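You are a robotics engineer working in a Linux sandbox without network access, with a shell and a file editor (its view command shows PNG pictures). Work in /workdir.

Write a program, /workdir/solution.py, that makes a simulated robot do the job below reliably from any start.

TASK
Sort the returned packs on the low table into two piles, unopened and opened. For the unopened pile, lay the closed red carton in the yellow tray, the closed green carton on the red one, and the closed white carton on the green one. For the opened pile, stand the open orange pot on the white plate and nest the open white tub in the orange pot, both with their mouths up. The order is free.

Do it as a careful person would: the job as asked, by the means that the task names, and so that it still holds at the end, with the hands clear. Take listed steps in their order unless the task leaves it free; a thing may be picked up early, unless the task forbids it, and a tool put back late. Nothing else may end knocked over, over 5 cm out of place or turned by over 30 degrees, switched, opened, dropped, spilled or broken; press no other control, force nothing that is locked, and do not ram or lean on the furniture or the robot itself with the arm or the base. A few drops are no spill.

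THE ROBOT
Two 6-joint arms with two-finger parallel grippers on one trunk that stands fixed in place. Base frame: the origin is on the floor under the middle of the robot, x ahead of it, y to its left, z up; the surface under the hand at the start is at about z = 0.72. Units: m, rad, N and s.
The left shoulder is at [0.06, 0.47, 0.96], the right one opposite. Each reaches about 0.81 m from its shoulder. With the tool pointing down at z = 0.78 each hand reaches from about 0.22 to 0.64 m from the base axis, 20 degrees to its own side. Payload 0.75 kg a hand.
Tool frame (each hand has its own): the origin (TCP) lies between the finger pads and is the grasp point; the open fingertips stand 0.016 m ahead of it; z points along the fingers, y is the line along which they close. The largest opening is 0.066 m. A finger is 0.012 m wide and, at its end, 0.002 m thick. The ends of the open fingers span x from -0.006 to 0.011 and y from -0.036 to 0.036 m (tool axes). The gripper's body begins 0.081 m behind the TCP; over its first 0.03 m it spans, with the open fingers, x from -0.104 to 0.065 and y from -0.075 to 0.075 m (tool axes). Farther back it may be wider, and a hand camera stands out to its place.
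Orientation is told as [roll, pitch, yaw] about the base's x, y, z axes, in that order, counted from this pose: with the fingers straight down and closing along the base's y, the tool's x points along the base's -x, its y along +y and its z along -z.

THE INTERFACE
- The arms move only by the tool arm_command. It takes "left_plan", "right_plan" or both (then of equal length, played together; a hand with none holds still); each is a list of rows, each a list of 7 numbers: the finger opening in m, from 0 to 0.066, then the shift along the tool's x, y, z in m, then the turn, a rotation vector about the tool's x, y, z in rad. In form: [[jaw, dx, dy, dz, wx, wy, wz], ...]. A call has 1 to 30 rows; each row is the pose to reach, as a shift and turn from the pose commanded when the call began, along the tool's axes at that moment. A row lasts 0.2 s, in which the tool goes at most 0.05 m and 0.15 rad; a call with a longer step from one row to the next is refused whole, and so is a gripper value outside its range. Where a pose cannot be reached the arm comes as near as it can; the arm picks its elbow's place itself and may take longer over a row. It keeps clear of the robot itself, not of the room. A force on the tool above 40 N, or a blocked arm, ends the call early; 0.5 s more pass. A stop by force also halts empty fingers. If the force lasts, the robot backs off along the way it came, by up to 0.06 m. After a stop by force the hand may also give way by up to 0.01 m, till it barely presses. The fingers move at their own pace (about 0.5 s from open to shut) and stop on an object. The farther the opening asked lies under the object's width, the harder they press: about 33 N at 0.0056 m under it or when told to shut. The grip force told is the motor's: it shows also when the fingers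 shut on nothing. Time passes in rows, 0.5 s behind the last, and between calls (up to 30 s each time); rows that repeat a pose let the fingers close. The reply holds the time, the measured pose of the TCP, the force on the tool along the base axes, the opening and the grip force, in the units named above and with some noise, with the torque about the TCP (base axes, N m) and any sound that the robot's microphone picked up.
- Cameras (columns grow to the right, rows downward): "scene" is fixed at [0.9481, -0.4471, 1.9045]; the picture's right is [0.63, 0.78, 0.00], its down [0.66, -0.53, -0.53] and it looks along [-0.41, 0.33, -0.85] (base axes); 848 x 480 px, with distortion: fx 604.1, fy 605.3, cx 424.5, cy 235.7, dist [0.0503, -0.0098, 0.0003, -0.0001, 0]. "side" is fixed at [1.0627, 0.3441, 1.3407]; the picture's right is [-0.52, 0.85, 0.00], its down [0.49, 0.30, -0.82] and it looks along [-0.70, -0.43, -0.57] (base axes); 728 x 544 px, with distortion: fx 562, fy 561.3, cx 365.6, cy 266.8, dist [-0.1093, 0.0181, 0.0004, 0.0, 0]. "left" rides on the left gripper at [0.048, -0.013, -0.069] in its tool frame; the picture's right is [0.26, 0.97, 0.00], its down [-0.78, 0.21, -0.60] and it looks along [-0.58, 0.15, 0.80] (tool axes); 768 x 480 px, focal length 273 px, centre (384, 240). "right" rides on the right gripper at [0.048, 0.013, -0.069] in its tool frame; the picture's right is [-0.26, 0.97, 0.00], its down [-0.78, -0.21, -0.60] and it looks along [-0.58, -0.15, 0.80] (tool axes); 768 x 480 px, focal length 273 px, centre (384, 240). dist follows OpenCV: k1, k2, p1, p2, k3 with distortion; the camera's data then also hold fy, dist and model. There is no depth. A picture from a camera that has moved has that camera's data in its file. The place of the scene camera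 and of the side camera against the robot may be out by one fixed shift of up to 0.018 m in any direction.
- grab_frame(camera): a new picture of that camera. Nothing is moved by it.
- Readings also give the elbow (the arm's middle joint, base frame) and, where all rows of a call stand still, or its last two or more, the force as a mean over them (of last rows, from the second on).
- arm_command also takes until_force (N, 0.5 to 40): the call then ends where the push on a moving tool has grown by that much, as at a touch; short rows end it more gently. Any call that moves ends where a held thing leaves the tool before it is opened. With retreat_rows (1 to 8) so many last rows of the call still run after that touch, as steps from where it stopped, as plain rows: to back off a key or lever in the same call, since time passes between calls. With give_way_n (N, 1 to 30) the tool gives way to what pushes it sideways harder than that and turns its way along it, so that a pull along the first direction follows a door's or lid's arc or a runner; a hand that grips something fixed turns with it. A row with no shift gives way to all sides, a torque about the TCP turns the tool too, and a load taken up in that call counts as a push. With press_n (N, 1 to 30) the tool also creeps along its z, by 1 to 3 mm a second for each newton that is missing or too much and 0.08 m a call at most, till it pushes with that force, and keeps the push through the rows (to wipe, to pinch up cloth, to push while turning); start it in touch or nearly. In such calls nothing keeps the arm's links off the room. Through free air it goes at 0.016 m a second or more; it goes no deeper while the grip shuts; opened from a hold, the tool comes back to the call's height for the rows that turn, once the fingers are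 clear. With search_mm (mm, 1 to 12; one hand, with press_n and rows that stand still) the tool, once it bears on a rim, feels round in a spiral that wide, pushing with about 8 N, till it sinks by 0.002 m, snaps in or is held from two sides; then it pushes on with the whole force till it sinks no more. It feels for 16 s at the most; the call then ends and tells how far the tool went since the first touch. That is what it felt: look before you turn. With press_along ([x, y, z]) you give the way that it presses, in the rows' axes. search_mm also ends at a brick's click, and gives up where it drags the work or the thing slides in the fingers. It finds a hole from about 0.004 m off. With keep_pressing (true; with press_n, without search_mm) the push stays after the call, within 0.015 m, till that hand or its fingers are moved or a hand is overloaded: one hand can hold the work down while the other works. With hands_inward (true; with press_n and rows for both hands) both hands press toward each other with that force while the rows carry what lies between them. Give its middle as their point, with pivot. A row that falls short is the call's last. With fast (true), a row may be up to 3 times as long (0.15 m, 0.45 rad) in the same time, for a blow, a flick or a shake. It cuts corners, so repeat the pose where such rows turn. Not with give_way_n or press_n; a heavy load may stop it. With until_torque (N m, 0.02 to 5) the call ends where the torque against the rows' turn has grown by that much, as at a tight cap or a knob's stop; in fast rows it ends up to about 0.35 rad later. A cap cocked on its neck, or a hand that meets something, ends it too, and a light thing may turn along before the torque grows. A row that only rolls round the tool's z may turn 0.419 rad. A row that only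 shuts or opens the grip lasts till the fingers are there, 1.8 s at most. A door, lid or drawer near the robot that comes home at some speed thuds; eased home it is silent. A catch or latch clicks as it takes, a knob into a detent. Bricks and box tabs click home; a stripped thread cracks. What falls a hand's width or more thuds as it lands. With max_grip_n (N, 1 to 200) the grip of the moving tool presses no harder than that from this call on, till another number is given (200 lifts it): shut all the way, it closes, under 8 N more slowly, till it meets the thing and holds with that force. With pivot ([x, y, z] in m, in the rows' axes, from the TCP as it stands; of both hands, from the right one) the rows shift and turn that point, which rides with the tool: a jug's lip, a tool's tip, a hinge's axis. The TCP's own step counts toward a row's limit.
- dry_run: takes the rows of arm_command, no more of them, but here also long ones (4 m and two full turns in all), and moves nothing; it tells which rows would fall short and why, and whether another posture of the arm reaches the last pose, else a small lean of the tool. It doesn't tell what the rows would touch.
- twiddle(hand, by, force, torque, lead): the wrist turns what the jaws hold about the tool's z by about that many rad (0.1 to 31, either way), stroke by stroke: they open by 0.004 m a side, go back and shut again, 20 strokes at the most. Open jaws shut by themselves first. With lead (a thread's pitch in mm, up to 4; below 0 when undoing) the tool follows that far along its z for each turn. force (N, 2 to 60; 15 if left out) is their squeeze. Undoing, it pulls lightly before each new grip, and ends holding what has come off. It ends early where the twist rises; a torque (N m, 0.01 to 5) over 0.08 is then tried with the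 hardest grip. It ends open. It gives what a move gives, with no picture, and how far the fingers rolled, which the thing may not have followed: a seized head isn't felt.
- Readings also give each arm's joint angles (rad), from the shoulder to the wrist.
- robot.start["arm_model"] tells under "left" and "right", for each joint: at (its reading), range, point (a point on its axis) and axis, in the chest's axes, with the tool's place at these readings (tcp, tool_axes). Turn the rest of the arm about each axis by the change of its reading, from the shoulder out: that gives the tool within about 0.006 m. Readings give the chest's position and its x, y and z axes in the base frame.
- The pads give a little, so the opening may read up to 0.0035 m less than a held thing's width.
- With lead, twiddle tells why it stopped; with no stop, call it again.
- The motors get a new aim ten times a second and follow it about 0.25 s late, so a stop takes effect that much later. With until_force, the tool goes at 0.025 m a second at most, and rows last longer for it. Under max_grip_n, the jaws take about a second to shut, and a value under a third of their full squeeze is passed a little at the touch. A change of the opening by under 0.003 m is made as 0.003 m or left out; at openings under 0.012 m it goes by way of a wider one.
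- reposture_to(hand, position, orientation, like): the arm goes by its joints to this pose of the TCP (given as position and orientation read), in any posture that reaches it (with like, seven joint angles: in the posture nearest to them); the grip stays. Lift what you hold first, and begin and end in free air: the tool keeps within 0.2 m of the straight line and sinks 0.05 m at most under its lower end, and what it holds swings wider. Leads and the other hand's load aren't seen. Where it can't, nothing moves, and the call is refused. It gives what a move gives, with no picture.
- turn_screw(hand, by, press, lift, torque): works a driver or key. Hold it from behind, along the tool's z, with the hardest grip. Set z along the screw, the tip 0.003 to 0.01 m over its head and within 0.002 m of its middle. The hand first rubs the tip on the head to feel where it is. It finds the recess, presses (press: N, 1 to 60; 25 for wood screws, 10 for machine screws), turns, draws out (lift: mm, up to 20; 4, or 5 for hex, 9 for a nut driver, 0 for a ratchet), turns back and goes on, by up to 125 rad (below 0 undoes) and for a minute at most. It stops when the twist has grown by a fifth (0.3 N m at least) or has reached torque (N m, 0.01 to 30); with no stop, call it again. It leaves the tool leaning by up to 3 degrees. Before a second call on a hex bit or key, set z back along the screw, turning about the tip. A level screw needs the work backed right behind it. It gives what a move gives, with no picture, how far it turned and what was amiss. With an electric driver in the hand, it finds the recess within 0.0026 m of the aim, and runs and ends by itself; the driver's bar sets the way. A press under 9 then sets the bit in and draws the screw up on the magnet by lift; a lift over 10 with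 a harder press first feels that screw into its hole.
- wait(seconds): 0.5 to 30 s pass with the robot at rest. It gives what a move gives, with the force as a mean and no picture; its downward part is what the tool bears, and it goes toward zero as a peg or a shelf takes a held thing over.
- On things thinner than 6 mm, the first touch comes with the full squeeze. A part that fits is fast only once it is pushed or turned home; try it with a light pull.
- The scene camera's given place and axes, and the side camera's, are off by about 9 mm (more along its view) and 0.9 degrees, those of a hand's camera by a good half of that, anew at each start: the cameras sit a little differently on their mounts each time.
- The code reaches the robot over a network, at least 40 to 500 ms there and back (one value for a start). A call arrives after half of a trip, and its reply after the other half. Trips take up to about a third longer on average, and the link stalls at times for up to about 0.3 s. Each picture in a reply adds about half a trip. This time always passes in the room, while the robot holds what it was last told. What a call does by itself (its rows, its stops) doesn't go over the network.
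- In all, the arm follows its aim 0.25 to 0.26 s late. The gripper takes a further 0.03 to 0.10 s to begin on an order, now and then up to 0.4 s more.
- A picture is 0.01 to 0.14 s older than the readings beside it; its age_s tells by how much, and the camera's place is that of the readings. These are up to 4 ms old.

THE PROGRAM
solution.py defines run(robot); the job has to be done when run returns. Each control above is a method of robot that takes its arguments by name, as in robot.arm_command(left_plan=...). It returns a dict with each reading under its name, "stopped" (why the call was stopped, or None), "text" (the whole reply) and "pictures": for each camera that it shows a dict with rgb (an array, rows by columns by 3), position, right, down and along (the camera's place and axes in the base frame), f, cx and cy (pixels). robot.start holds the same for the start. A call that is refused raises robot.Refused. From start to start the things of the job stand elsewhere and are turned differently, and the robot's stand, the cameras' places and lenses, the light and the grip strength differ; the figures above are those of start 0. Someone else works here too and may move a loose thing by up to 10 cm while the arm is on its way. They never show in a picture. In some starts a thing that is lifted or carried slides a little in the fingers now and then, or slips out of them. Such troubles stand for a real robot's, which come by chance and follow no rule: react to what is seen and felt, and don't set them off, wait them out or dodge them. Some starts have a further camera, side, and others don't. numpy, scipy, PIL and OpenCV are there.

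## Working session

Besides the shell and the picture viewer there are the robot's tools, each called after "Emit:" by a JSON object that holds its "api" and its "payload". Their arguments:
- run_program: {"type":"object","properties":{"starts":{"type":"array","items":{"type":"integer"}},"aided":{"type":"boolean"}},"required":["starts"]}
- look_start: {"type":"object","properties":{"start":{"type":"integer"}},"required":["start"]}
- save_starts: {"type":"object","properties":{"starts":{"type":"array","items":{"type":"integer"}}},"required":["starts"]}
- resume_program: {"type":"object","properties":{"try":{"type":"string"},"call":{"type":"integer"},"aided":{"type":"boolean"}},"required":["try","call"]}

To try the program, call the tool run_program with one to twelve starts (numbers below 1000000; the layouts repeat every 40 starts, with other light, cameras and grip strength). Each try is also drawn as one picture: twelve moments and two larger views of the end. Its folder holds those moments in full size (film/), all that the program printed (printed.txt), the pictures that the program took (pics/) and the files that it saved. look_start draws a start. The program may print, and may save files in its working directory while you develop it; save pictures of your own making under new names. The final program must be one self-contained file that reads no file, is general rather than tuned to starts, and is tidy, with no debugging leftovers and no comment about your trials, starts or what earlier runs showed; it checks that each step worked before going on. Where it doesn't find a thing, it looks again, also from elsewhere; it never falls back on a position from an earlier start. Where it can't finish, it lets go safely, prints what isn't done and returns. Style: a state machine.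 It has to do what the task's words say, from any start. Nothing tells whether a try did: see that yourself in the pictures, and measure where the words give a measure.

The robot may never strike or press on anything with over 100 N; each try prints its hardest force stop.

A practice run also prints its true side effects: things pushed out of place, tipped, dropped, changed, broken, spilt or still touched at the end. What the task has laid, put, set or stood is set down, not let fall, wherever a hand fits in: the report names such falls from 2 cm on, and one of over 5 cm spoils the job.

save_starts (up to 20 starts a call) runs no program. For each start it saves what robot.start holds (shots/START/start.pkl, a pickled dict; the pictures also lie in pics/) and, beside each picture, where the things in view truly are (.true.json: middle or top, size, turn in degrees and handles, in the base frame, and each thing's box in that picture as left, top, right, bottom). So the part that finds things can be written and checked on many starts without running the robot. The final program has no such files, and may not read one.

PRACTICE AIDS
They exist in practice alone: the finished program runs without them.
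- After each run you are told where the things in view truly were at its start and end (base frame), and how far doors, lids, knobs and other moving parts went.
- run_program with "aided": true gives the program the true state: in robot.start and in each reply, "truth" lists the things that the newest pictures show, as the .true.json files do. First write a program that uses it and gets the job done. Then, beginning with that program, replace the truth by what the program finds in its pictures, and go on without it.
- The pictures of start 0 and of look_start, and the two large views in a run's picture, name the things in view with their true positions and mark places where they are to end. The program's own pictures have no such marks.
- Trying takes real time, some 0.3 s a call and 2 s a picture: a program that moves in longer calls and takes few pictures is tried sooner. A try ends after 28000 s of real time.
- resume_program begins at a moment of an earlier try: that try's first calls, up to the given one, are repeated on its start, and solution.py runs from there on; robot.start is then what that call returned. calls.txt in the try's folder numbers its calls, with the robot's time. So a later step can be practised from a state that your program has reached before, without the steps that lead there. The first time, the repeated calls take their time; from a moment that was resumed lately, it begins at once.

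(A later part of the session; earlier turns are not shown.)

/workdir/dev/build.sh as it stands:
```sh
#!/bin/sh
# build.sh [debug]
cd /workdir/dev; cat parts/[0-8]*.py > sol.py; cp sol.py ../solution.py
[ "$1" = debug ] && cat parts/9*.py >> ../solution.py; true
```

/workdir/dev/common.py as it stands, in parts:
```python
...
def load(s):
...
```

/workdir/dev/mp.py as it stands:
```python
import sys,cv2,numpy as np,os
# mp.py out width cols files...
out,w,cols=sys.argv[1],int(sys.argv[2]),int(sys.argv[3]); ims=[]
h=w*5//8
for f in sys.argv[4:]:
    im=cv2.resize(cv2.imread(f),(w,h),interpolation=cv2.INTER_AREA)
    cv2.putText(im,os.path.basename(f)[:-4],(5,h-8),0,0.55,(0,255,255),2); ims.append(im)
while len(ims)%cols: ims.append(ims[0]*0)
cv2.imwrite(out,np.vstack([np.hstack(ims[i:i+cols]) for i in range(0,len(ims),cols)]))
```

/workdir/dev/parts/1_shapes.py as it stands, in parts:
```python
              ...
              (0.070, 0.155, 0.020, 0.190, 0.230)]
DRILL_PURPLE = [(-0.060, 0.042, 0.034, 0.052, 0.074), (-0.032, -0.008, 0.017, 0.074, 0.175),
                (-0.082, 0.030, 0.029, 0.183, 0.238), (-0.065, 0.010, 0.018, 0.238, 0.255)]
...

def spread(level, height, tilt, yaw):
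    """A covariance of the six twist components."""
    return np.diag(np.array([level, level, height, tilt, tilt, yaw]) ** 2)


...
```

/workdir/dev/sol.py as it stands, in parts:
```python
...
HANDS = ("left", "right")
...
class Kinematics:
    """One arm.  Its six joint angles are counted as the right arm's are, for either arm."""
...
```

```bash
cd /workdir/dev && cat parts/4_kin.py parts/5_arm.py parts/6_map.py
```

```text
# ---------------------------------------------------------------------------------------------
# The arms' geometry
# ---------------------------------------------------------------------------------------------

TOOL_DOWN = np.diag([-1.0, 1.0, -1.0])


def about(axis, angles):
    """Rotation matrices about the x, y or z axis (0, 1, 2)."""
    return turn(np.multiply.outer(angles, np.eye(3)[axis]))


class Kinematics:
    """One arm.  Its six joint angles are counted as the right arm's are, for either arm."""

    def __init__(self, hand, start):
        model = start["arm_model"][hand]
        points = np.array(model["point"]) + start["chest position"]
        self.shoulder = points[1]
        self.upper = np.linalg.norm(points[3] - points[1])
        self.fore = np.linalg.norm(points[5] - points[3])
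        self.hand = np.linalg.norm(np.array(model["tcp"]) - model["point"][5])
        self.crank = np.arccos((points[3] - points[1])[2] / self.upper) - model["at"][1]
        self.limits = np.array(model["range"])[[0, 1, 3, 4, 5, 6]]

    def solve(self, poses):
        """The joint angles for some tool poses, and how far the wrist is from the shoulder."""
        wrist = poses[:, :3, 3] - self.hand * poses[:, :3, 2] - self.shoulder
        stretch = np.linalg.norm(wrist, axis=1)
        bearing = np.arctan2(wrist[:, 1], wrist[:, 0])
        slope = np.arccos(wrist[:, 2] / stretch)

        def corner(near, far):
            return np.arccos(np.clip((stretch ** 2 + near ** 2 - far ** 2) / (2 * stretch * near), -1, 1))

        lift = slope - corner(self.upper, self.fore) - self.crank
        fore = slope + corner(self.fore, self.upper)
        rest = (about(2, bearing) @ about(1, fore)).transpose(0, 2, 1) @ poses[:, :3, :3]
        return np.c_[bearing, lift, fore - lift, np.arctan2(rest[:, 1, 2], rest[:, 0, 2]),
                     np.arccos(np.clip(rest[:, 2, 2], -1, 1)),
                     np.arctan2(rest[:, 2, 1], -rest[:, 2, 0])], stretch

    def chain(self, joints):
        """The elbows and the tool poses for some sets of joint angles."""
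        base = about(2, joints[:, 0])
        fore = base @ about(1, joints[:, 1] + joints[:, 2])
        elbows = self.shoulder + self.upper * (base @ about(1, joints[:, 1] + self.crank))[:, :, 2]
        poses = np.tile(np.eye(4), (len(joints), 1, 1))
        poses[:, :3, :3] = fore @ about(2, joints[:, 3]) @ about(1, joints[:, 4]) @ about(2, joints[:, 5])
        poses[:, :3, 3] = elbows + self.fore * fore[:, :, 2] + self.hand * poses[:, :3, 2]
        return elbows, poses

    def joints(self, pose):
        return self.solve(pose[None])[0][0]

    def pose(self, joints):
        return self.chain(joints[None])[1][0]

    def jacobian(self, joints):
        poses = self.chain(np.r_[joints[None], joints + 1e-4 * np.eye(6)])[1]
        return np.array([difference(pose, poses[0]) for pose in poses[1:]]).T / 1e-4

    def strain(self, joints, stretch):
        """0 for an easy posture, and over 1 for one that the arm can't be trusted to hold."""
        room = np.minimum(joints - self.limits[:, 0], self.limits[:, 1] - joints).min(1)
        return np.max([(stretch - 0.50) / 0.092, (0.26 - stretch) / 0.08, (0.55 - room) / 0.4,
                       (0.65 - joints[:, 4]) / 0.42, (np.abs(joints[:, 3]) - 1.3) / 1.0,
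                       np.zeros(len(joints))], axis=0)


# ---------------------------------------------------------------------------------------------
# Moving an arm
# ---------------------------------------------------------------------------------------------

# Half the angle by which each joint's command has to swing back before the joint follows.
PLAY = np.array([0.002, 0.016, 0.006, 0.002, 0.004, 0.002])


class Trouble(Exception):
    """A step didn't go as it should."""


def line(start, end, count):
    """Poses along the straight way from start (left out) to end."""
    twist = difference(end, start)
    return np.array([nudged(start, twist * k / count) for k in range(1, count + 1)])


def steps_between(start, end, shift, angle):
    twist = difference(end, start)
    return int(max(np.linalg.norm(twist[:3]) / shift, np.linalg.norm(twist[3:]) / angle)) + 1


class Arm:
    """An arm, steered in true poses: it allows for the error of its readings and for friction.

    The error is linear in a vector that the cameras keep up to date (see Map): offsets of the
    joints, turns about the wrist's axes, a twist of the tool, and a part that holds only nearby.
    """
    ERROR_SPREAD = np.r_[[0.004] * 5, [0.025] * 2, [0.003] * 3, 0.035, 0.035, 0.05,
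                         [0.002] * 3, [0.008] * 3]

    def __init__(self, robot, hand):
        self.robot, self.hand = robot, hand
        self.kinematics = Kinematics(hand, robot.start)
        self.error = np.zeros(len(self.ERROR_SPREAD))
        self.way = np.zeros(6)
        self.note(robot.start)
        self.aim, self.jaw, self.squeeze = self.reading, JAW_OPEN, 200
        self.nominal_mount = inverse(self.reading) @ camera_pose(self.picture())
        self.mount = self.nominal_mount

    def note(self, reply):
        angles = Rotation.from_euler("xyz", reply[f"{self.hand}_orientation"])
        self.reading = make_pose(reply[f"{self.hand}_position"], angles.as_matrix() @ TOOL_DOWN)
        self.gap = reply[f"{self.hand}_finger_gap"]

    def picture(self):
        return self.robot.grab_frame(camera=self.hand)["pictures"][self.hand]

    def error_rows(self, reading):
        """The twist from read to true pose for each unit of the error vector."""
        jacobian = self.kinematics.jacobian(self.kinematics.joints(reading))
        wrist = jacobian[:, 3:5] * np.repeat([0, 1], 3)[:, None]
        return np.c_[jacobian[:, :5], wrist, np.kron(np.eye(2), reading[:3, :3]), np.eye(6)]

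    @property
    def pose(self):
        return nudged(self.reading, self.error_rows(self.reading) @ self.error)

    def as_read(self, poses):
        """What the arm will read at these true poses."""
        offset = inverse(self.pose) @ self.reading
        return poses @ offset

    def reading_at(self, pose):
        return nudged(pose, -self.error_rows(self.as_read(pose)) @ self.error)

    def send(self, aims, jaw):
        """Command a run of poses, in as many calls as it takes."""
        self.jaw = jaw
        for first in range(0, len(aims), 30):
            chunk = inverse(self.aim) @ aims[first:first + 30]
            rows = [[float(v) for v in (jaw, *step[:3, 3], *turn_vector(step[:3, :3]))] for step in chunk]
            reply = self.robot.arm_command(**{f"{self.hand}_plan": rows}, max_grip_n=self.squeeze)
            self.note(reply)
            self.aim = self.aim @ chunk[-1]
            if reply["stopped"] or "short" in reply["text"]:
                self.aim, self.way = self.reading, np.zeros(6)
                raise Trouble(f"the {self.hand} arm stopped: {reply['stopped'] or 'out of reach'}")

    def follow(self, poses, pace=0.03, jaw=None):
        """Go through true poses, at most pace metres a row."""
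        kinematics, last, dense = self.kinematics, self.reading, []
        for pose in poses:
            target = self.reading_at(pose)
            dense += list(line(last, target, steps_between(last, target, pace, min(0.11, 6 * pace))))
            last = target
        begin = kinematics.joints(self.reading)
        lead = kinematics.joints(self.aim) - begin
        joints, way, turned, commands = kinematics.solve(np.array(dense))[0], self.way, begin, []
        for row in joints:
            moving = np.abs(row - turned) > 0.0015
            way = np.where(moving, np.sign(row - turned), way)
            turned = np.where(moving, row, turned)
            commands.append(row + lead + PLAY * (way - self.way))
        aims, last = [], self.aim
        for aim in kinematics.chain(np.array(commands))[1]:
            aims += list(line(last, aim, steps_between(last, aim, 0.048, 0.14)))
            last = aim
        self.way = way
        self.send(np.array(aims + [last]), self.jaw if jaw is None else jaw)

    def settle(self, pose, within=0.001, pace=0.012):
        """Go to a pose and correct what is left over.  Returns how far off the tool stays."""
        for _ in range(6):
            self.follow([pose], pace)
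            left = difference(pose, self.pose)
            off = max(np.linalg.norm(left[:3]), 0.08 * np.linalg.norm(left[3:]))
            if off < within:
                break
        return off

    def set_jaw(self, jaw, squeeze=200):
        self.squeeze = squeeze
        self.send(np.array([self.aim] * 3), jaw)


# ---------------------------------------------------------------------------------------------
# What is known of the room: one Kalman filter over the things, the cameras and the arms' errors
# ---------------------------------------------------------------------------------------------

LOOSE = spread(0.03, 0.0005, 0.002, 0.15)
SET_DOWN = spread(0.004, 0.001, 0.005, 0.06)
GRIPPED = spread(0.003, 0.003, 0.05, 0.05)
CREEP = spread(0.0005, 1e-5, 1e-5, 0.006)


def lying_ways(shape):
    """The shapes that a thing can have at rest, the present one first."""
    if shape.is_open:
        return [shape]
    a, b, c = sorted((shape.length, shape.width, shape.height))
    return sorted([Box(c, b, a), Box(c, a, b), Box(b, a, c)], key=lambda box: box.height != shape.height)


def area_around(pose, reach):
    return np.array([pose[:2, 3] - reach, pose[:2, 3] + reach])


class Map:
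    def __init__(self, robot, arms):
        self.robot, self.arms = robot, arms
        fixed = [name for name in robot.start["pictures"] if name not in HANDS]
        self.cameras = {name: camera_pose(robot.start["pictures"][name]) for name in fixed}
        doubts = {hand: np.diag(Arm.ERROR_SPREAD ** 2) for hand in HANDS}
        doubts.update({name: spread(0.011, 0.011, 0.01, 0.01) for name in fixed})
        doubts.update({name: LOOSE for name in SHAPES})
        ends = np.cumsum([len(doubt) for doubt in doubts.values()])
        self.slots = {key: np.arange(end - len(doubts[key]), end) for key, end in zip(doubts, ends)}
        self.doubt = block_diag(*doubts.values())
        self.looked_from = {hand: arms[hand].reading for hand in HANDS}
        self.things, self.lost, self.drill = {}, {}, None
        self.held = self.holder = None

    def standing(self, but=()):
        return [thing for name, thing in self.things.items() if name not in but]

    def reset(self, key, doubt):
        slot = self.slots[key]
        self.doubt[slot, :] = self.doubt[:, slot] = 0
        self.doubt[np.ix_(slot, slot)] = doubt

    def loosen(self, key, doubt):
        slot = self.slots[key][-len(doubt):]
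        self.doubt[np.ix_(slot, slot)] += doubt

    def put(self, thing, doubt):
        self.things[thing.name] = thing
        self.lost.pop(thing.name, None)
        self.reset(thing.name, doubt)

    def lose(self, name):
        if name in self.things:
            self.lost[name] = self.things.pop(name)

    def take(self, name, arm):
        thing = self.things.pop(name)
        self.held, self.holder = thing.at(inverse(arm.pose) @ thing.pose), arm
        self.reset(name, GRIPPED)
        self.loosen(arm.hand, spread(0.001, 0.002, 0.01, 0.005))

    def let_go(self, z):
        thing, pose = self.held, self.holder.pose @ self.held.pose
        self.loosen(self.holder.hand, spread(0.001, 0.002, 0.01, 0.005))
        self.held = self.holder = None
        self.put(thing.at(upright(*pose[:2, 3], z, yaw_of(pose))), SET_DOWN)

    def view(self, camera, picture=None):
        """A new picture, at the pose that the filter expects."""
        if camera not in HANDS:
            picture = picture or self.robot.grab_frame(camera=camera)["pictures"][camera]
            self.loosen(camera, spread(0.001, 0.001, 0.001, 0.001))
            return View(picture, self.cameras[camera], np.eye(4))
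        arm = self.arms[camera]
        picture = picture or arm.picture()
        arm.reading = camera_pose(picture) @ inverse(arm.nominal_mount)
        moved = difference(arm.reading, self.looked_from[camera])
        self.looked_from[camera] = arm.reading
        kept = np.exp(-0.04 - np.linalg.norm(moved[:3]) / 0.3 - np.linalg.norm(moved[3:]) / 1.5)
        nearby = self.slots[camera][-6:]
        arm.error[-6:] *= kept
        self.doubt[nearby, :] *= kept
        self.doubt[:, nearby] *= kept
        self.loosen(camera, np.diag(Arm.ERROR_SPREAD[-6:] ** 2) * (1 - kept ** 2))
        return View(picture, arm.pose, arm.mount, arm.gap)

    def hiders(self):
        """All things at their places in the room, the held one included."""
        carried = [self.held.at(self.holder.pose @ self.held.pose)] if self.held else []
        return self.standing() + carried

    def match(self, camera, view, starts=()):
        """Fit the known things to a view and learn from those that the picture bears out.

        starts are things as a search found them in this view.  Returns, for each thing that
        should show, its support and the share of its edges in view.
        """
        held = self.held.name if self.held and self.holder.hand == camera else None
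        hiders, expected = self.hiders(), view.carrier
        known = {thing.name: thing for thing in self.standing() + [self.held] * bool(held)}
        for name in known:
            self.loosen(name, GRIPPED / 2 if name == held else CREEP)
        names = [thing.name for thing in hiders
                 if thing.name in known and outline_of(view, thing, hiders).share > 0.12]
        begin = {**known, **{thing.name: thing for thing in starts}}

        def attempt(names, things, reaches):
            rows = np.zeros((6 + 6 * len(names), len(self.doubt)))
            rows[:6, self.slots[camera]] = (self.arms[camera].error_rows(self.arms[camera].reading)
                                            if camera in HANDS else np.eye(6))
            for index, name in enumerate(names, 1):
                rows[6 * index:6 * index + 6, self.slots[name]] = np.eye(6)
            priors = [expected] + [known[name].pose for name in names]
            others = [thing for thing in hiders if thing.name not in names]
            things, doubt = fit(view, things, priors, rows @ self.doubt @ rows.T, others, reaches, held)
            placed = [thing.at(view.carrier @ thing.pose) if thing.name == held else thing for thing in things]
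            seen = {thing.name: support(view, thing, placed + others) for thing in placed}
            drift = [difference(*pair) for pair in zip([view.carrier] + [t.pose for t in things], priors)]
            return seen, things, view.carrier, rows, np.concatenate(drift), doubt

        def merit(result):
            seen, _, _, rows, drift, _ = result
            surprise = drift @ np.linalg.solve(rows @ self.doubt @ rows.T, drift)
            return sum(np.sqrt(share) * max(borne - 0.3, 0) for borne, share in seen.values()) - 0.002 * surprise

        results = []
        for reaches in ((8, 6, 4, 3, 2), (18, 12, 8, 5, 3, 2), (32, 22, 14, 8, 5, 3, 2)):
            view.carrier = expected
            results.append(attempt(names, [begin[name] for name in names], reaches))
        result = max(results, key=merit)
        seen = result[0]
        good = [thing for thing in result[1] if seen[thing.name][0] > SURE - 0.08]
        if len(good) < len(names):
            view.carrier = result[2] if good else expected
            result = attempt([thing.name for thing in good], good, (6, 4, 3, 2))
        view.carrier = result[2]
        self.learn(*result[3:])
        return {**seen, **result[0]}

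    def learn(self, rows, drift, doubt):
        """Carry what a fit found over to all that the filter holds."""
        before = rows @ self.doubt @ rows.T
        gain = np.linalg.solve(before, rows @ self.doubt).T
        change = gain @ drift
        self.doubt -= gain @ (before - doubt) @ gain.T
        self.doubt = (self.doubt + self.doubt.T) / 2
        for hand, arm in self.arms.items():
            arm.error += change[self.slots[hand]]
        for name, pose in self.cameras.items():
            self.cameras[name] = nudged(pose, change[self.slots[name]])
        for thing in self.standing() + [self.held] * bool(self.held):
            thing.pose = nudged(thing.pose, change[self.slots[thing.name]])

    def look(self, camera):
        return self.match(camera, self.view(camera))

    def find(self, name, view):
        """Search a view for a thing: on the table and on other things, in each way it can lie."""
        others = [thing for thing in self.hiders() if thing.name != name]
        last = self.lost.get(name)
        if last is None:
            return search(view, name, SHAPES[name], others, TABLE_Z, lean=0.03)
        levels = [(TABLE_Z, np.clip(area_around(last.pose, 0.16), *WORKSPACE))]
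        if name not in ("tray", "plate"):
            levels += [(base.seat, area_around(base.pose, base.shape.radius))
                       for base in self.standing() if apart(base.pose, last.pose) < 0.25]
        best = None
        for choices in (levels, [(TABLE_Z, WORKSPACE)]):
            for shape in lying_ways(last.shape):
                for z, area in choices:
                    found = search(view, name, shape, others, z, area)
                    if found and (best is None or found[0] > best[0]):
                        best = found
                if best and best[0] > 0.75:
                    return best
        return best

    def scan(self, camera, picture=None, afresh=False):
        """Take a picture, check the known things in it and search it for the missing ones.

        With afresh, the known things are searched for as well, for a camera not yet tied in.
        """
        view, starts = self.view(camera, picture), []
        for thing in self.standing() if afresh else ():
            found = search(view, thing.name, thing.shape, starts, thing.pose[2, 3],
                           area_around(thing.pose, 0.09), lean=0.06)
            if found:
                twist = (yaw_of(found[1].pose) - yaw_of(thing.pose) + np.pi / 2) % np.pi - np.pi / 2
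                yaw = yaw_of(thing.pose) + (0 if thing.shape.is_round else twist)
                starts.append(thing.at(upright(*found[1].pose[:3, 3], yaw)))
        seen = self.match(camera, view, starts) if self.things else {}
        added = False
        for name in SHAPES:
            if name not in self.things and not (self.held and self.held.name == name):
                found = self.find(name, view)
                if found:
                    self.put(found[1], LOOSE)
                    added = True
        return view, self.match(camera, view) if added else seen
```

```bash
cd /workdir/dev && cat common.py dbg.py t6.py && python - <<'E'
import re
p='parts/1_shapes.py'
s=open(p).read()
a=s.index('DRILL_PURPLE = ['); b=s.index('def spread')
s=s[:a]+'''DRILL_PURPLE = [(-0.059, 0.040, 0.032, 0.060, 0.072), (-0.036, -0.014, 0.011, 0.080, 0.183),
                (-0.086, 0.028, 0.023, 0.197, 0.230), (-0.061, 0.008, 0.012, 0.238, 0.255)]
DRILL_BLACK = [(-0.123, -0.086, 0.022, 0.183, 0.233), (-0.055, -0.036, 0.013, 0.097, 0.161),
               (0.030, 0.085, 0.020, 0.190, 0.230)]


'''+s[b:]
open(p,'w').write(s)
E
./build.sh; export OMP_NUM_THREADS=1 OPENBLAS_NUM_THREADS=1; (time python t6.py "range(0,20)" > /tmp/t6a.txt 2>&1 &  python t6.py "range(20,40)" > /tmp/t6b.txt 2>&1; wait); cat /tmp/t6a.txt /tmp/t6b.txt | cut -c1-200
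```

```text
import json,pickle,glob,os,sys
import numpy as np
NAMES={'staples box':'red','panel pins box':'green','bandage box':'white','screw pot':'pot','screw tub':'tub','side plate':'plate','tees tray':'tray','screw gun':'gun','battery pack':'bat'}
def load(s):
    st=pickle.load(open(f'/workdir/shots/{s}/start.pkl','rb'))
    th={}
    for f in glob.glob(f'/workdir/shots/{s}/pics/*.true.json'):
        for t in json.load(open(f))['things']:
            n=NAMES.get(t['name'],t['name'])
            if 'top' in t and n in th: continue
            th[n]=dict(t,xy=np.array(t.get('centre',t.get('top'))[:2]))
    return st,th
from common import *
from sol import *
np.set_printoptions(precision=1,suppress=True,linewidth=220)
R0=np.diag([-1.,1,-1])
def rpose(r,h): return make_pose(r[h+'_position'],Rotation.from_euler('xyz',r[h+'_orientation']).as_matrix()@R0)
def tposes(th): return {n:Thing(n,SHAPES[n],upright(*th[n]['xy'],0.72,np.radians(th[n]['yaw']+(90 if n=='tray' else 0)))) for n in SHAPES if n in th}
def draw(view,poses,text='',k=1):
    im=(255*(view.rgb[:,:,::-1]/255)**0.75).astype(np.uint8).copy(); c=view.clear()<.5; im[c,0]=np.minimum(255,im[c,0].astype(int)+40)
    im=cv2.resize(im,None,fx=k,fy=k,interpolation=cv2.INTER_CUBIC)
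    for n in poses:
        o=outline_of(view,n,poses)
        for u,kd in zip(o.pixels,o.kinds): cv2.circle(im,tuple((((u+.5)*k-.5)*16).astype(int)),16,[(255,0,255),(255,255,0),(255,0,0)][kd],-1,cv2.LINE_AA,4)
    cv2.putText(im,text,(5,im.shape[0]-8),0,0.7,(0,255,255),2); return im
def mont(ims,cols,w,out='/tmp/a.jpg'):
    ims=[cv2.resize(i,(w,w*5//8),interpolation=cv2.INTER_AREA) for i in ims]
    while len(ims)%cols: ims.append(ims[0]*0)
    cv2.imwrite(out,np.vstack([np.hstack(ims[i:i+cols]) for i in range(0,len(ims),cols)]))
def mmdeg(d): return np.r_[d[:3]*1e3,np.degrees(d[3:])]
# survey replay on run-004 logs
from dbg import *
import time
class Fake:
    def __init__(s,st): s.start=st
    def grab_frame(s,camera): return {'pictures':s.start['pictures']}
def err(m,P): return ' '.join(f"{n[:2]}{(t.pose[:2,3]-P[n].pose[:2,3])*1e3}" for n,t in m.things.items())
for s in eval(sys.argv[1]):
    st,th=load(s); P=tposes(th); rb=Fake(st); arms={h:Arm(rb,h) for h in HANDS}; m=Map(rb,arms); t=time.time(); views=[]
    for h in HANDS: arms[h].mount=calibrate_mount([(st['pictures'][h],.066)],arms[h].mount)
    out=''
    for i,c in enumerate(['scene']+list(HANDS)):
        v,seen=m.scan(c,afresh=i>0); views.append(v); out+=' '+c[0]+':'+','.join(f'{a:.1f}' for a,b in seen.values() if b>.3)
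    E=np.array([t.pose[:2,3]-P[n].pose[:2,3] for n,t in m.things.items()])*1e3
    views[0].carrier=m.cameras['scene']; d=find_drill(views)
    print(s,len(m.things),out,'mean',E.mean(0),'rel',abs(E-E.mean(0)).max().round(1),'drill',None if d is None else np.r_[(d[:2,3]-th['gun']['xy'])*1e3-E.mean(0),(np.degrees(yaw_of(d))-th['gun']['yaw']+180)%360-180].round(),round(time.time()-t))
0 7  s:0.9,0.9,0.9,0.9,1.0,0.9 l:0.8,0.9,0.8,0.9 r:0.9,0.7,0.7,1.0,0.9 mean [ 2.8 -1.8] rel 2.8 drill [ 1. -2.  0.] 13
1 7  s:0.8,0.9,0.9,0.9,1.0,0.9,1.0 l:0.8,0.8,0.8,0.9,0.9 r:0.9,0.9,1.0,1.0 mean [0.1 0.5] rel 2.8 drill [-5.  1.  2.] 12
2 7  s:0.8,0.9,0.8,0.8,1.0,0.9,0.9 l:0.8,0.9,1.0,0.8 r:0.9,0.8,1.0,0.9 mean [ -7.6 -10. ] rel 1.2 drill [ 1.  1. -1.] 12
3 7  s:0.8,0.9,0.8,0.8,1.0,0.9,0.9 l:0.7,0.9,0.9,0.8,0.8,0.9 r:0.8,0.9,1.0,0.9,0.9 mean [-0.6 -0.7] rel 2.7 drill [-0.  3. -1.] 12
4 7  s:0.8,0.8,0.8,0.8,1.0,0.7,0.9 l:0.8,0.9,0.8,0.8,0.9,0.9 r:0.9,0.8,0.9,0.9,0.9 mean [ 2.4 -3.3] rel 3.4 drill [ 4.  1. -1.] 13
5 7  s:0.8,0.8,0.9,0.8,1.0,0.9,0.9 l:0.8,0.9,0.9,0.8,0.9,0.9 r:0.8,0.9,0.9,0.8,1.0,0.9 mean [-1.7  0.6] rel 2.4 drill [ 0. -2. -1.] 13
6 7  s:0.8,0.9,0.8,0.8,1.0,0.9,0.9 l:0.9,0.9,0.7,1.0,0.9 r:0.8,0.8,0.8,1.0,0.8,0.9 mean [-7.3 -4.4] rel 4.6 drill [3. 2. 2.] 15
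7 7  s:0.9,0.8,0.9,0.9,1.0,0.9,0.9 l:0.8,0.9,0.9,0.9 r:0.9,0.9,0.9,0.8,1.0,0.9 mean [ 0.4 -4.2] rel 1.9 drill [-6. -4.  1.] 13
8 7  s:0.9,0.8,0.8,0.9,1.0,0.9,0.8 l:0.8,0.9,0.9,0.8,0.9,0.9 r:0.8,0.9,0.9,1.0,0.9 mean [-0.5 -2. ] rel 1.4 drill [ 0.  1. -1.] 11
9 7  s:0.8,0.9,0.9,0.8,1.0,0.9,0.9 l:0.7,0.8,0.8,0.9 r:0.8,0.9,0.9,0.8,1.0,0.9,0.9 mean [-1.5  2.3] rel 2.0 drill [ 2. -3.  2.] 13
10 7  s:0.8,0.8,0.9,0.8,1.0,0.9,0.9 l:0.7,0.9,0.9,0.8,0.9 r:0.9,0.8,1.0,1.0 mean [1.2 3.5] rel 2.1 drill [-0.  0. -0.] 12
11 7  s:0.8,0.8,0.9,0.9,1.0,0.9,0.9 l:0.9,0.9,1.0,0.9 r:0.5,0.8,0.8,0.8,1.0,0.9 mean [-1.9 -0.6] rel 4.8 drill [10. -1. -1.] 12
12 7  s:0.8,0.8,0.8,0.9,1.0,0.9 l:0.7,0.8,0.8,0.8,0.8 r:0.8,0.8,0.8,1.0,0.8 mean [-4.7 -0.8] rel 5.3 drill [ 8.  7. -1.] 14
13 7  s:0.7,0.9,0.8,0.9,1.0,0.9,0.9 l:0.7,0.9,0.9,0.9,1.0,0.9 r:0.8,0.9,1.0,1.0,0.9 mean [ 2.4 -0.1] rel 1.8 drill [-2. -0.  1.] 12
14 7  s:0.8,0.9,0.9,0.9,1.0,0.9,1.0 l:0.8,0.9,0.9,0.9,0.8,1.0 r:0.9,0.8,0.8,1.0,0.9,0.8 mean [-1.2  6.4] rel 1.1 drill [-1.  0. -0.] 12
15 7  s:0.9,0.8,0.8,0.8,1.0,0.9,0.9 l:0.8,0.9,0.9,0.9,0.9,0.9 r:0.9,0.8,0.9,1.0,0.9 mean [ 2.2 -2.9] rel 2.2 drill [ 2.  3. -1.] 13
16 7  s:0.9,0.9,0.9,0.9,1.0,0.9,0.9 l:0.9,0.9,0.8,0.8,0.9 r:0.9,0.8,0.9,1.0,1.0,0.8 mean [-1.7 -2.9] rel 2.3 drill [-3. -2.  3.] 11
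17 7  s:0.8,0.9,0.8,0.9,1.0,0.9,0.9 l:0.9,0.9,0.9,0.9,0.9 r:0.9,0.9,0.8,1.0,0.8 mean [-4.3  0. ] rel 1.8 drill [-0. -1. -1.] 11
18 7  s:0.8,0.9,0.9,0.8,1.0,0.9,0.9 l:0.8,0.9,0.9,0.8,0.9 r:0.8,0.8,0.8,1.0,0.9,0.9 mean [ 0.7 -0.1] rel 5.1 drill [-9. -2.  1.] 13
19 7  s:0.7,0.8,0.8,0.9,1.0,0.9,1.0 l:0.8,0.9,0.8,0.9,0.8,0.9 r:0.7,0.9,0.8,0.8,1.0,0.9,0.9 mean [ 0.  -2.6] rel 1.3 drill [ 0.  1. -1.] 11
20 7  s:0.8,0.9,0.9,0.8,1.0,0.9,0.9 l:0.8,0.8,0.9,0.9 r:0.9,1.0,0.8,0.8,0.9 mean [-0.9 -2.8] rel 2.2 drill [-3. -2. -1.] 10
21 7  s:0.8,0.8,0.7,0.9,1.0,0.8,0.9 l:0.8,0.8,0.8,0.9 r:0.8,0.9,0.7,1.0,1.0,0.8 mean [1.6 2.9] rel 1.9 drill [-4.  1.  1.] 10
22 7  s:0.9,0.9,0.9,0.9,1.0,0.9,0.9 l:0.8,0.9,0.8,0.8,0.9,0.9 r:0.9,0.8,0.8,1.0,1.0 mean [2.3 2.7] rel 1.4 drill [-1.  0. -0.] 11
23 7  s:0.8,0.9,0.9,0.9,1.0,0.9,0.9 l:0.9,0.8,0.9,1.0,0.9 r:0.9,0.7,1.0,1.0,0.8 mean [2.  1.6] rel 5.7 drill [ 3.  4. -1.] 10
24 7  s:0.8,0.9,0.9,0.8,1.0,0.9,0.9 l:0.8,1.0,0.9,0.9 r:0.5,0.8,0.8,0.7,1.0,0.9 mean [-3.6  1.3] rel 2.4 drill [ 1. -6. -0.] 13
25 7  s:0.9,0.9,0.9,0.8,1.0,0.9,0.9 l:0.9,0.9,0.9,0.8,1.0 r:0.9,0.9,1.0,1.0 mean [-1.   1.6] rel 2.1 drill [-4.  1.  1.] 10
26 7  s:0.8,0.8,0.8,0.8,1.0,0.9,0.9 l:0.8,0.9,0.9,0.9,0.9 r:0.7,0.9,0.8,0.9,1.0,1.0 mean [2.4 1.7] rel 2.0 drill [ 0.  3. -1.] 12
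27 7  s:0.8,0.8,0.9,0.8,1.0,0.8,0.9 l:0.9,0.9,1.0,0.8,0.8,1.0 r:0.8,0.8,0.8,1.0,0.9,0.9 mean [-1.5 -3.1] rel 1.6 drill [-4. -5.  1.] 14
28 7  s:0.8,0.8,0.9,0.9,1.0,0.9,0.9 l:0.9,0.9,0.8,0.9,0.9,0.9 r:0.5,0.9,0.7,0.7,1.0,0.9,0.9 mean [-0.4  5.3] rel 6.1 drill [-6. -5.  1.] 12
29 7  s:0.8,0.9,0.8,0.9,1.0,0.9,0.9 l:0.8,0.7,0.8,0.8,0.9,0.9 r:0.8,0.9,0.9,1.0,1.0,0.9 mean [0.4 1.2] rel 1.6 drill [-1.  1. -1.] 10
30 7  s:0.8,0.8,0.9,0.8,1.0,0.9,0.9 l:0.8,0.9,0.9,0.9 r:0.9,1.0,0.9,0.8 mean [-1.1 -1.6] rel 2.3 drill [-2. -1.  0.] 9
31 7  s:0.9,0.8,0.8,0.9,1.0,0.9,0.9 l:0.8,0.8,0.9,0.8,0.9,0.9 r:0.8,0.8,1.0,1.0,0.9 mean [ 1.5 -1.9] rel 2.8 drill [ 0. -1.  0.] 12
32 7  s:0.8,0.9,0.8,0.9,1.0,0.9,0.8 l:0.8,0.8,0.9,0.8,0.8 r:0.9,0.8,1.0,1.0,0.9 mean [1.9 2.3] rel 4.2 drill [ 0.  1. -0.] 12
33 7  s:0.8,0.9,0.8,0.8,1.0,0.9,0.9 l:0.8,0.9,0.9,0.9,0.9 r:0.8,0.8,0.9,1.0,0.9 mean [-4.6 -7.2] rel 2.6 drill [ 3.  2. -0.] 12
34 7  s:0.9,0.8,0.9,0.9,0.9,0.8,0.9 l:0.8,0.9,0.8,0.9,0.9,0.9 r:0.8,1.0,0.9,0.9 mean [-2.1 -0.2] rel 2.4 drill [ 1.  4. -1.] 8
35 7  s:0.9,0.9,0.9,0.8,1.0,0.9,0.9 l:0.8,0.8,0.9,0.8,0.9,0.9 r:0.8,0.7,1.0,1.0,0.9 mean [-0.2  1.4] rel 2.0 drill [-2.  1. -1.] 9
36 7  s:0.8,0.9,0.8,0.9,1.0,0.9,1.0 l:0.8,0.8,0.9,0.8,0.9,0.9 r:0.8,0.9,0.8,1.0,0.9,0.9 mean [-0.2 -1.6] rel 3.2 drill [ 3.  3. -2.] 11
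37 7  s:0.8,0.8,0.8,0.8,1.0,0.9,0.9 l:0.9,0.9,0.9,0.9 r:0.8,0.8,0.8,1.0,1.0 mean [-0.5  5.9] rel 2.0 drill [ 4. -1. -1.] 9
38 7  s:0.8,0.9,0.9,0.9,1.0,0.9,0.9 l:0.8,1.0,0.8 r:1.0,0.9,0.9,0.9,0.8 mean [-4.2 -3.6] rel 2.5 drill [-2. -1. -0.] 11
39 7  s:0.8,0.9,0.9,0.8,1.0,0.9,0.9 l:0.8,0.9,0.8,0.8,0.8,0.9 r:0.8,0.9,0.8,0.9,0.9 mean [ 0.6 -2.1] rel 3.9 drill [-2.  0. -1.] 12
real	4m7.474s
user	4m2.029s
sys	0m2.789s
```

View /workdir/start0/pics/000_scene.png

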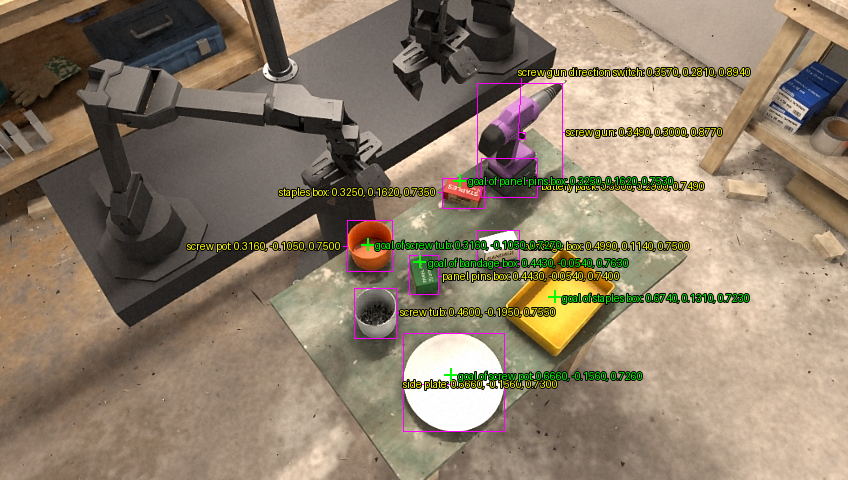

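```bash
cd /workdir/dev && python - <<'E'
from dbg import *
import glob
for s in range(0,40,3):
    st,th=load(s)
    print(s,[ (c,np.round(st['pictures'][c]['position'],2).tolist()) for c in st['pictures'] if c not in HANDS], st['left_position'],st['right_position'])
st,th=load(0)
print(np.round(Kinematics('right',st).limits,2).tolist())
for s in (0,2,5,9):
    st,th=load(s); print(sorted(th))
E
ls ../runs ../runs/003*; python mp.py /tmp/a.jpg 800 2 ../shots/0/pics/000_side.png ../shots/5/pics/000_scene.png
```

```text
0 [('scene', [0.95, -0.45, 1.9]), ('side', [1.06, 0.34, 1.34])] [0.2729, 0.0983, 1.0765] [0.3254, -0.1401, 0.9962]
3 [('scene', [1.05, -0.36, 1.42]), ('side', [0.87, 0.36, 1.55])] [0.3287, 0.1329, 1.0033] [0.3098, -0.1708, 1.0727]
6 [('scene', [-0.2, -0.47, 1.31]), ('side', [0.51, -0.76, 1.31])] [0.349, 0.0532, 0.9647] [0.2941, -0.1968, 1.0957]
9 [('scene', [0.43, -0.74, 1.31]), ('side', [-0.17, 0.5, 1.31])] [0.368, 0.1986, 0.9927] [0.271, -0.1032, 1.0804]
12 [('scene', [0.35, -0.6, 1.46]), ('side', [0.96, -0.28, 1.46])] [0.3663, 0.2023, 1.0204] [0.2639, -0.1189, 1.0745]
15 [('scene', [0.73, -0.47, 1.57]), ('side', [0.67, 0.38, 1.57])] [0.2784, 0.0838, 1.0507] [0.313, -0.1666, 1.0864]
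18 [('scene', [0.93, 0.39, 1.39]), ('side', [0.81, -0.53, 1.39])] [0.324, 0.142, 0.9943] [0.3125, -0.1668, 1.0817]
21 [('scene', [0.61, 0.54, 1.44]), ('side', [1.01, -0.08, 1.45])] [0.3419, 0.092, 0.99] [0.3504, -0.2287, 1.0752]
24 [('scene', [1.0, -0.17, 1.42]), ('side', [0.22, -0.59, 1.42])] [0.3712, 0.1908, 0.9877] [0.2777, -0.0823, 1.0651]
27 [('scene', [0.77, -0.44, 1.6]), ('side', [0.84, 0.14, 1.6])] [0.2856, 0.0534, 1.0488] [0.3291, -0.2589, 1.0696]
30 [('scene', [1.02, 0.05, 1.46]), ('side', [0.7, -0.49, 1.59])] [0.3361, 0.1107, 0.9929] [0.3876, -0.2917, 1.0286]
33 [('scene', [0.38, -0.63, 1.45]), ('side', [0.93, 0.02, 1.55])] [0.3269, 0.1372, 1.0196] [0.2723, -0.0973, 1.0788]
36 [('scene', [0.86, 0.5, 1.44]), ('side', [1.3, -0.32, 1.65])] [0.3098, 0.1714, 1.0949] [0.2697, -0.106, 1.0743]
39 [('scene', [0.87, 0.35, 1.53]), ('side', [1.47, -0.1, 1.47])] [0.3134, 0.1658, 1.077] [0.3327, -0.12, 1.015]
[[-3.05, 3.05], [-1.82, 1.22], [0.03, 3.11], [-3.05, 3.05], [-1.83, 2.2], [-3.05, 3.05]]
['bat', 'green', 'gun', 'plate', 'pot', 'red', 'screw gun chuck', 'screw gun direction switch', 'screw gun trigger', 'tray', 'tub', 'white']
['green', 'gun', 'plate', 'pot', 'red', 'screw gun direction switch', 'screw gun trigger', 'tray', 'tub', 'white']
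['bat', 'green', 'gun', 'plate', 'pot', 'red', 'screw gun chuck', 'screw gun direction switch', 'screw gun trigger', 'tray', 'tub', 'white']
['bat', 'green', 'gun', 'plate', 'pot', 'red', 'tray', 'tub', 'white']
../runs:
003_start0
004_start1
004_start24
004_start65
004_start7
004_start9

../runs/003_start0:
calls.txt
film.png
log.pkl
printed.txt
solution.py
```

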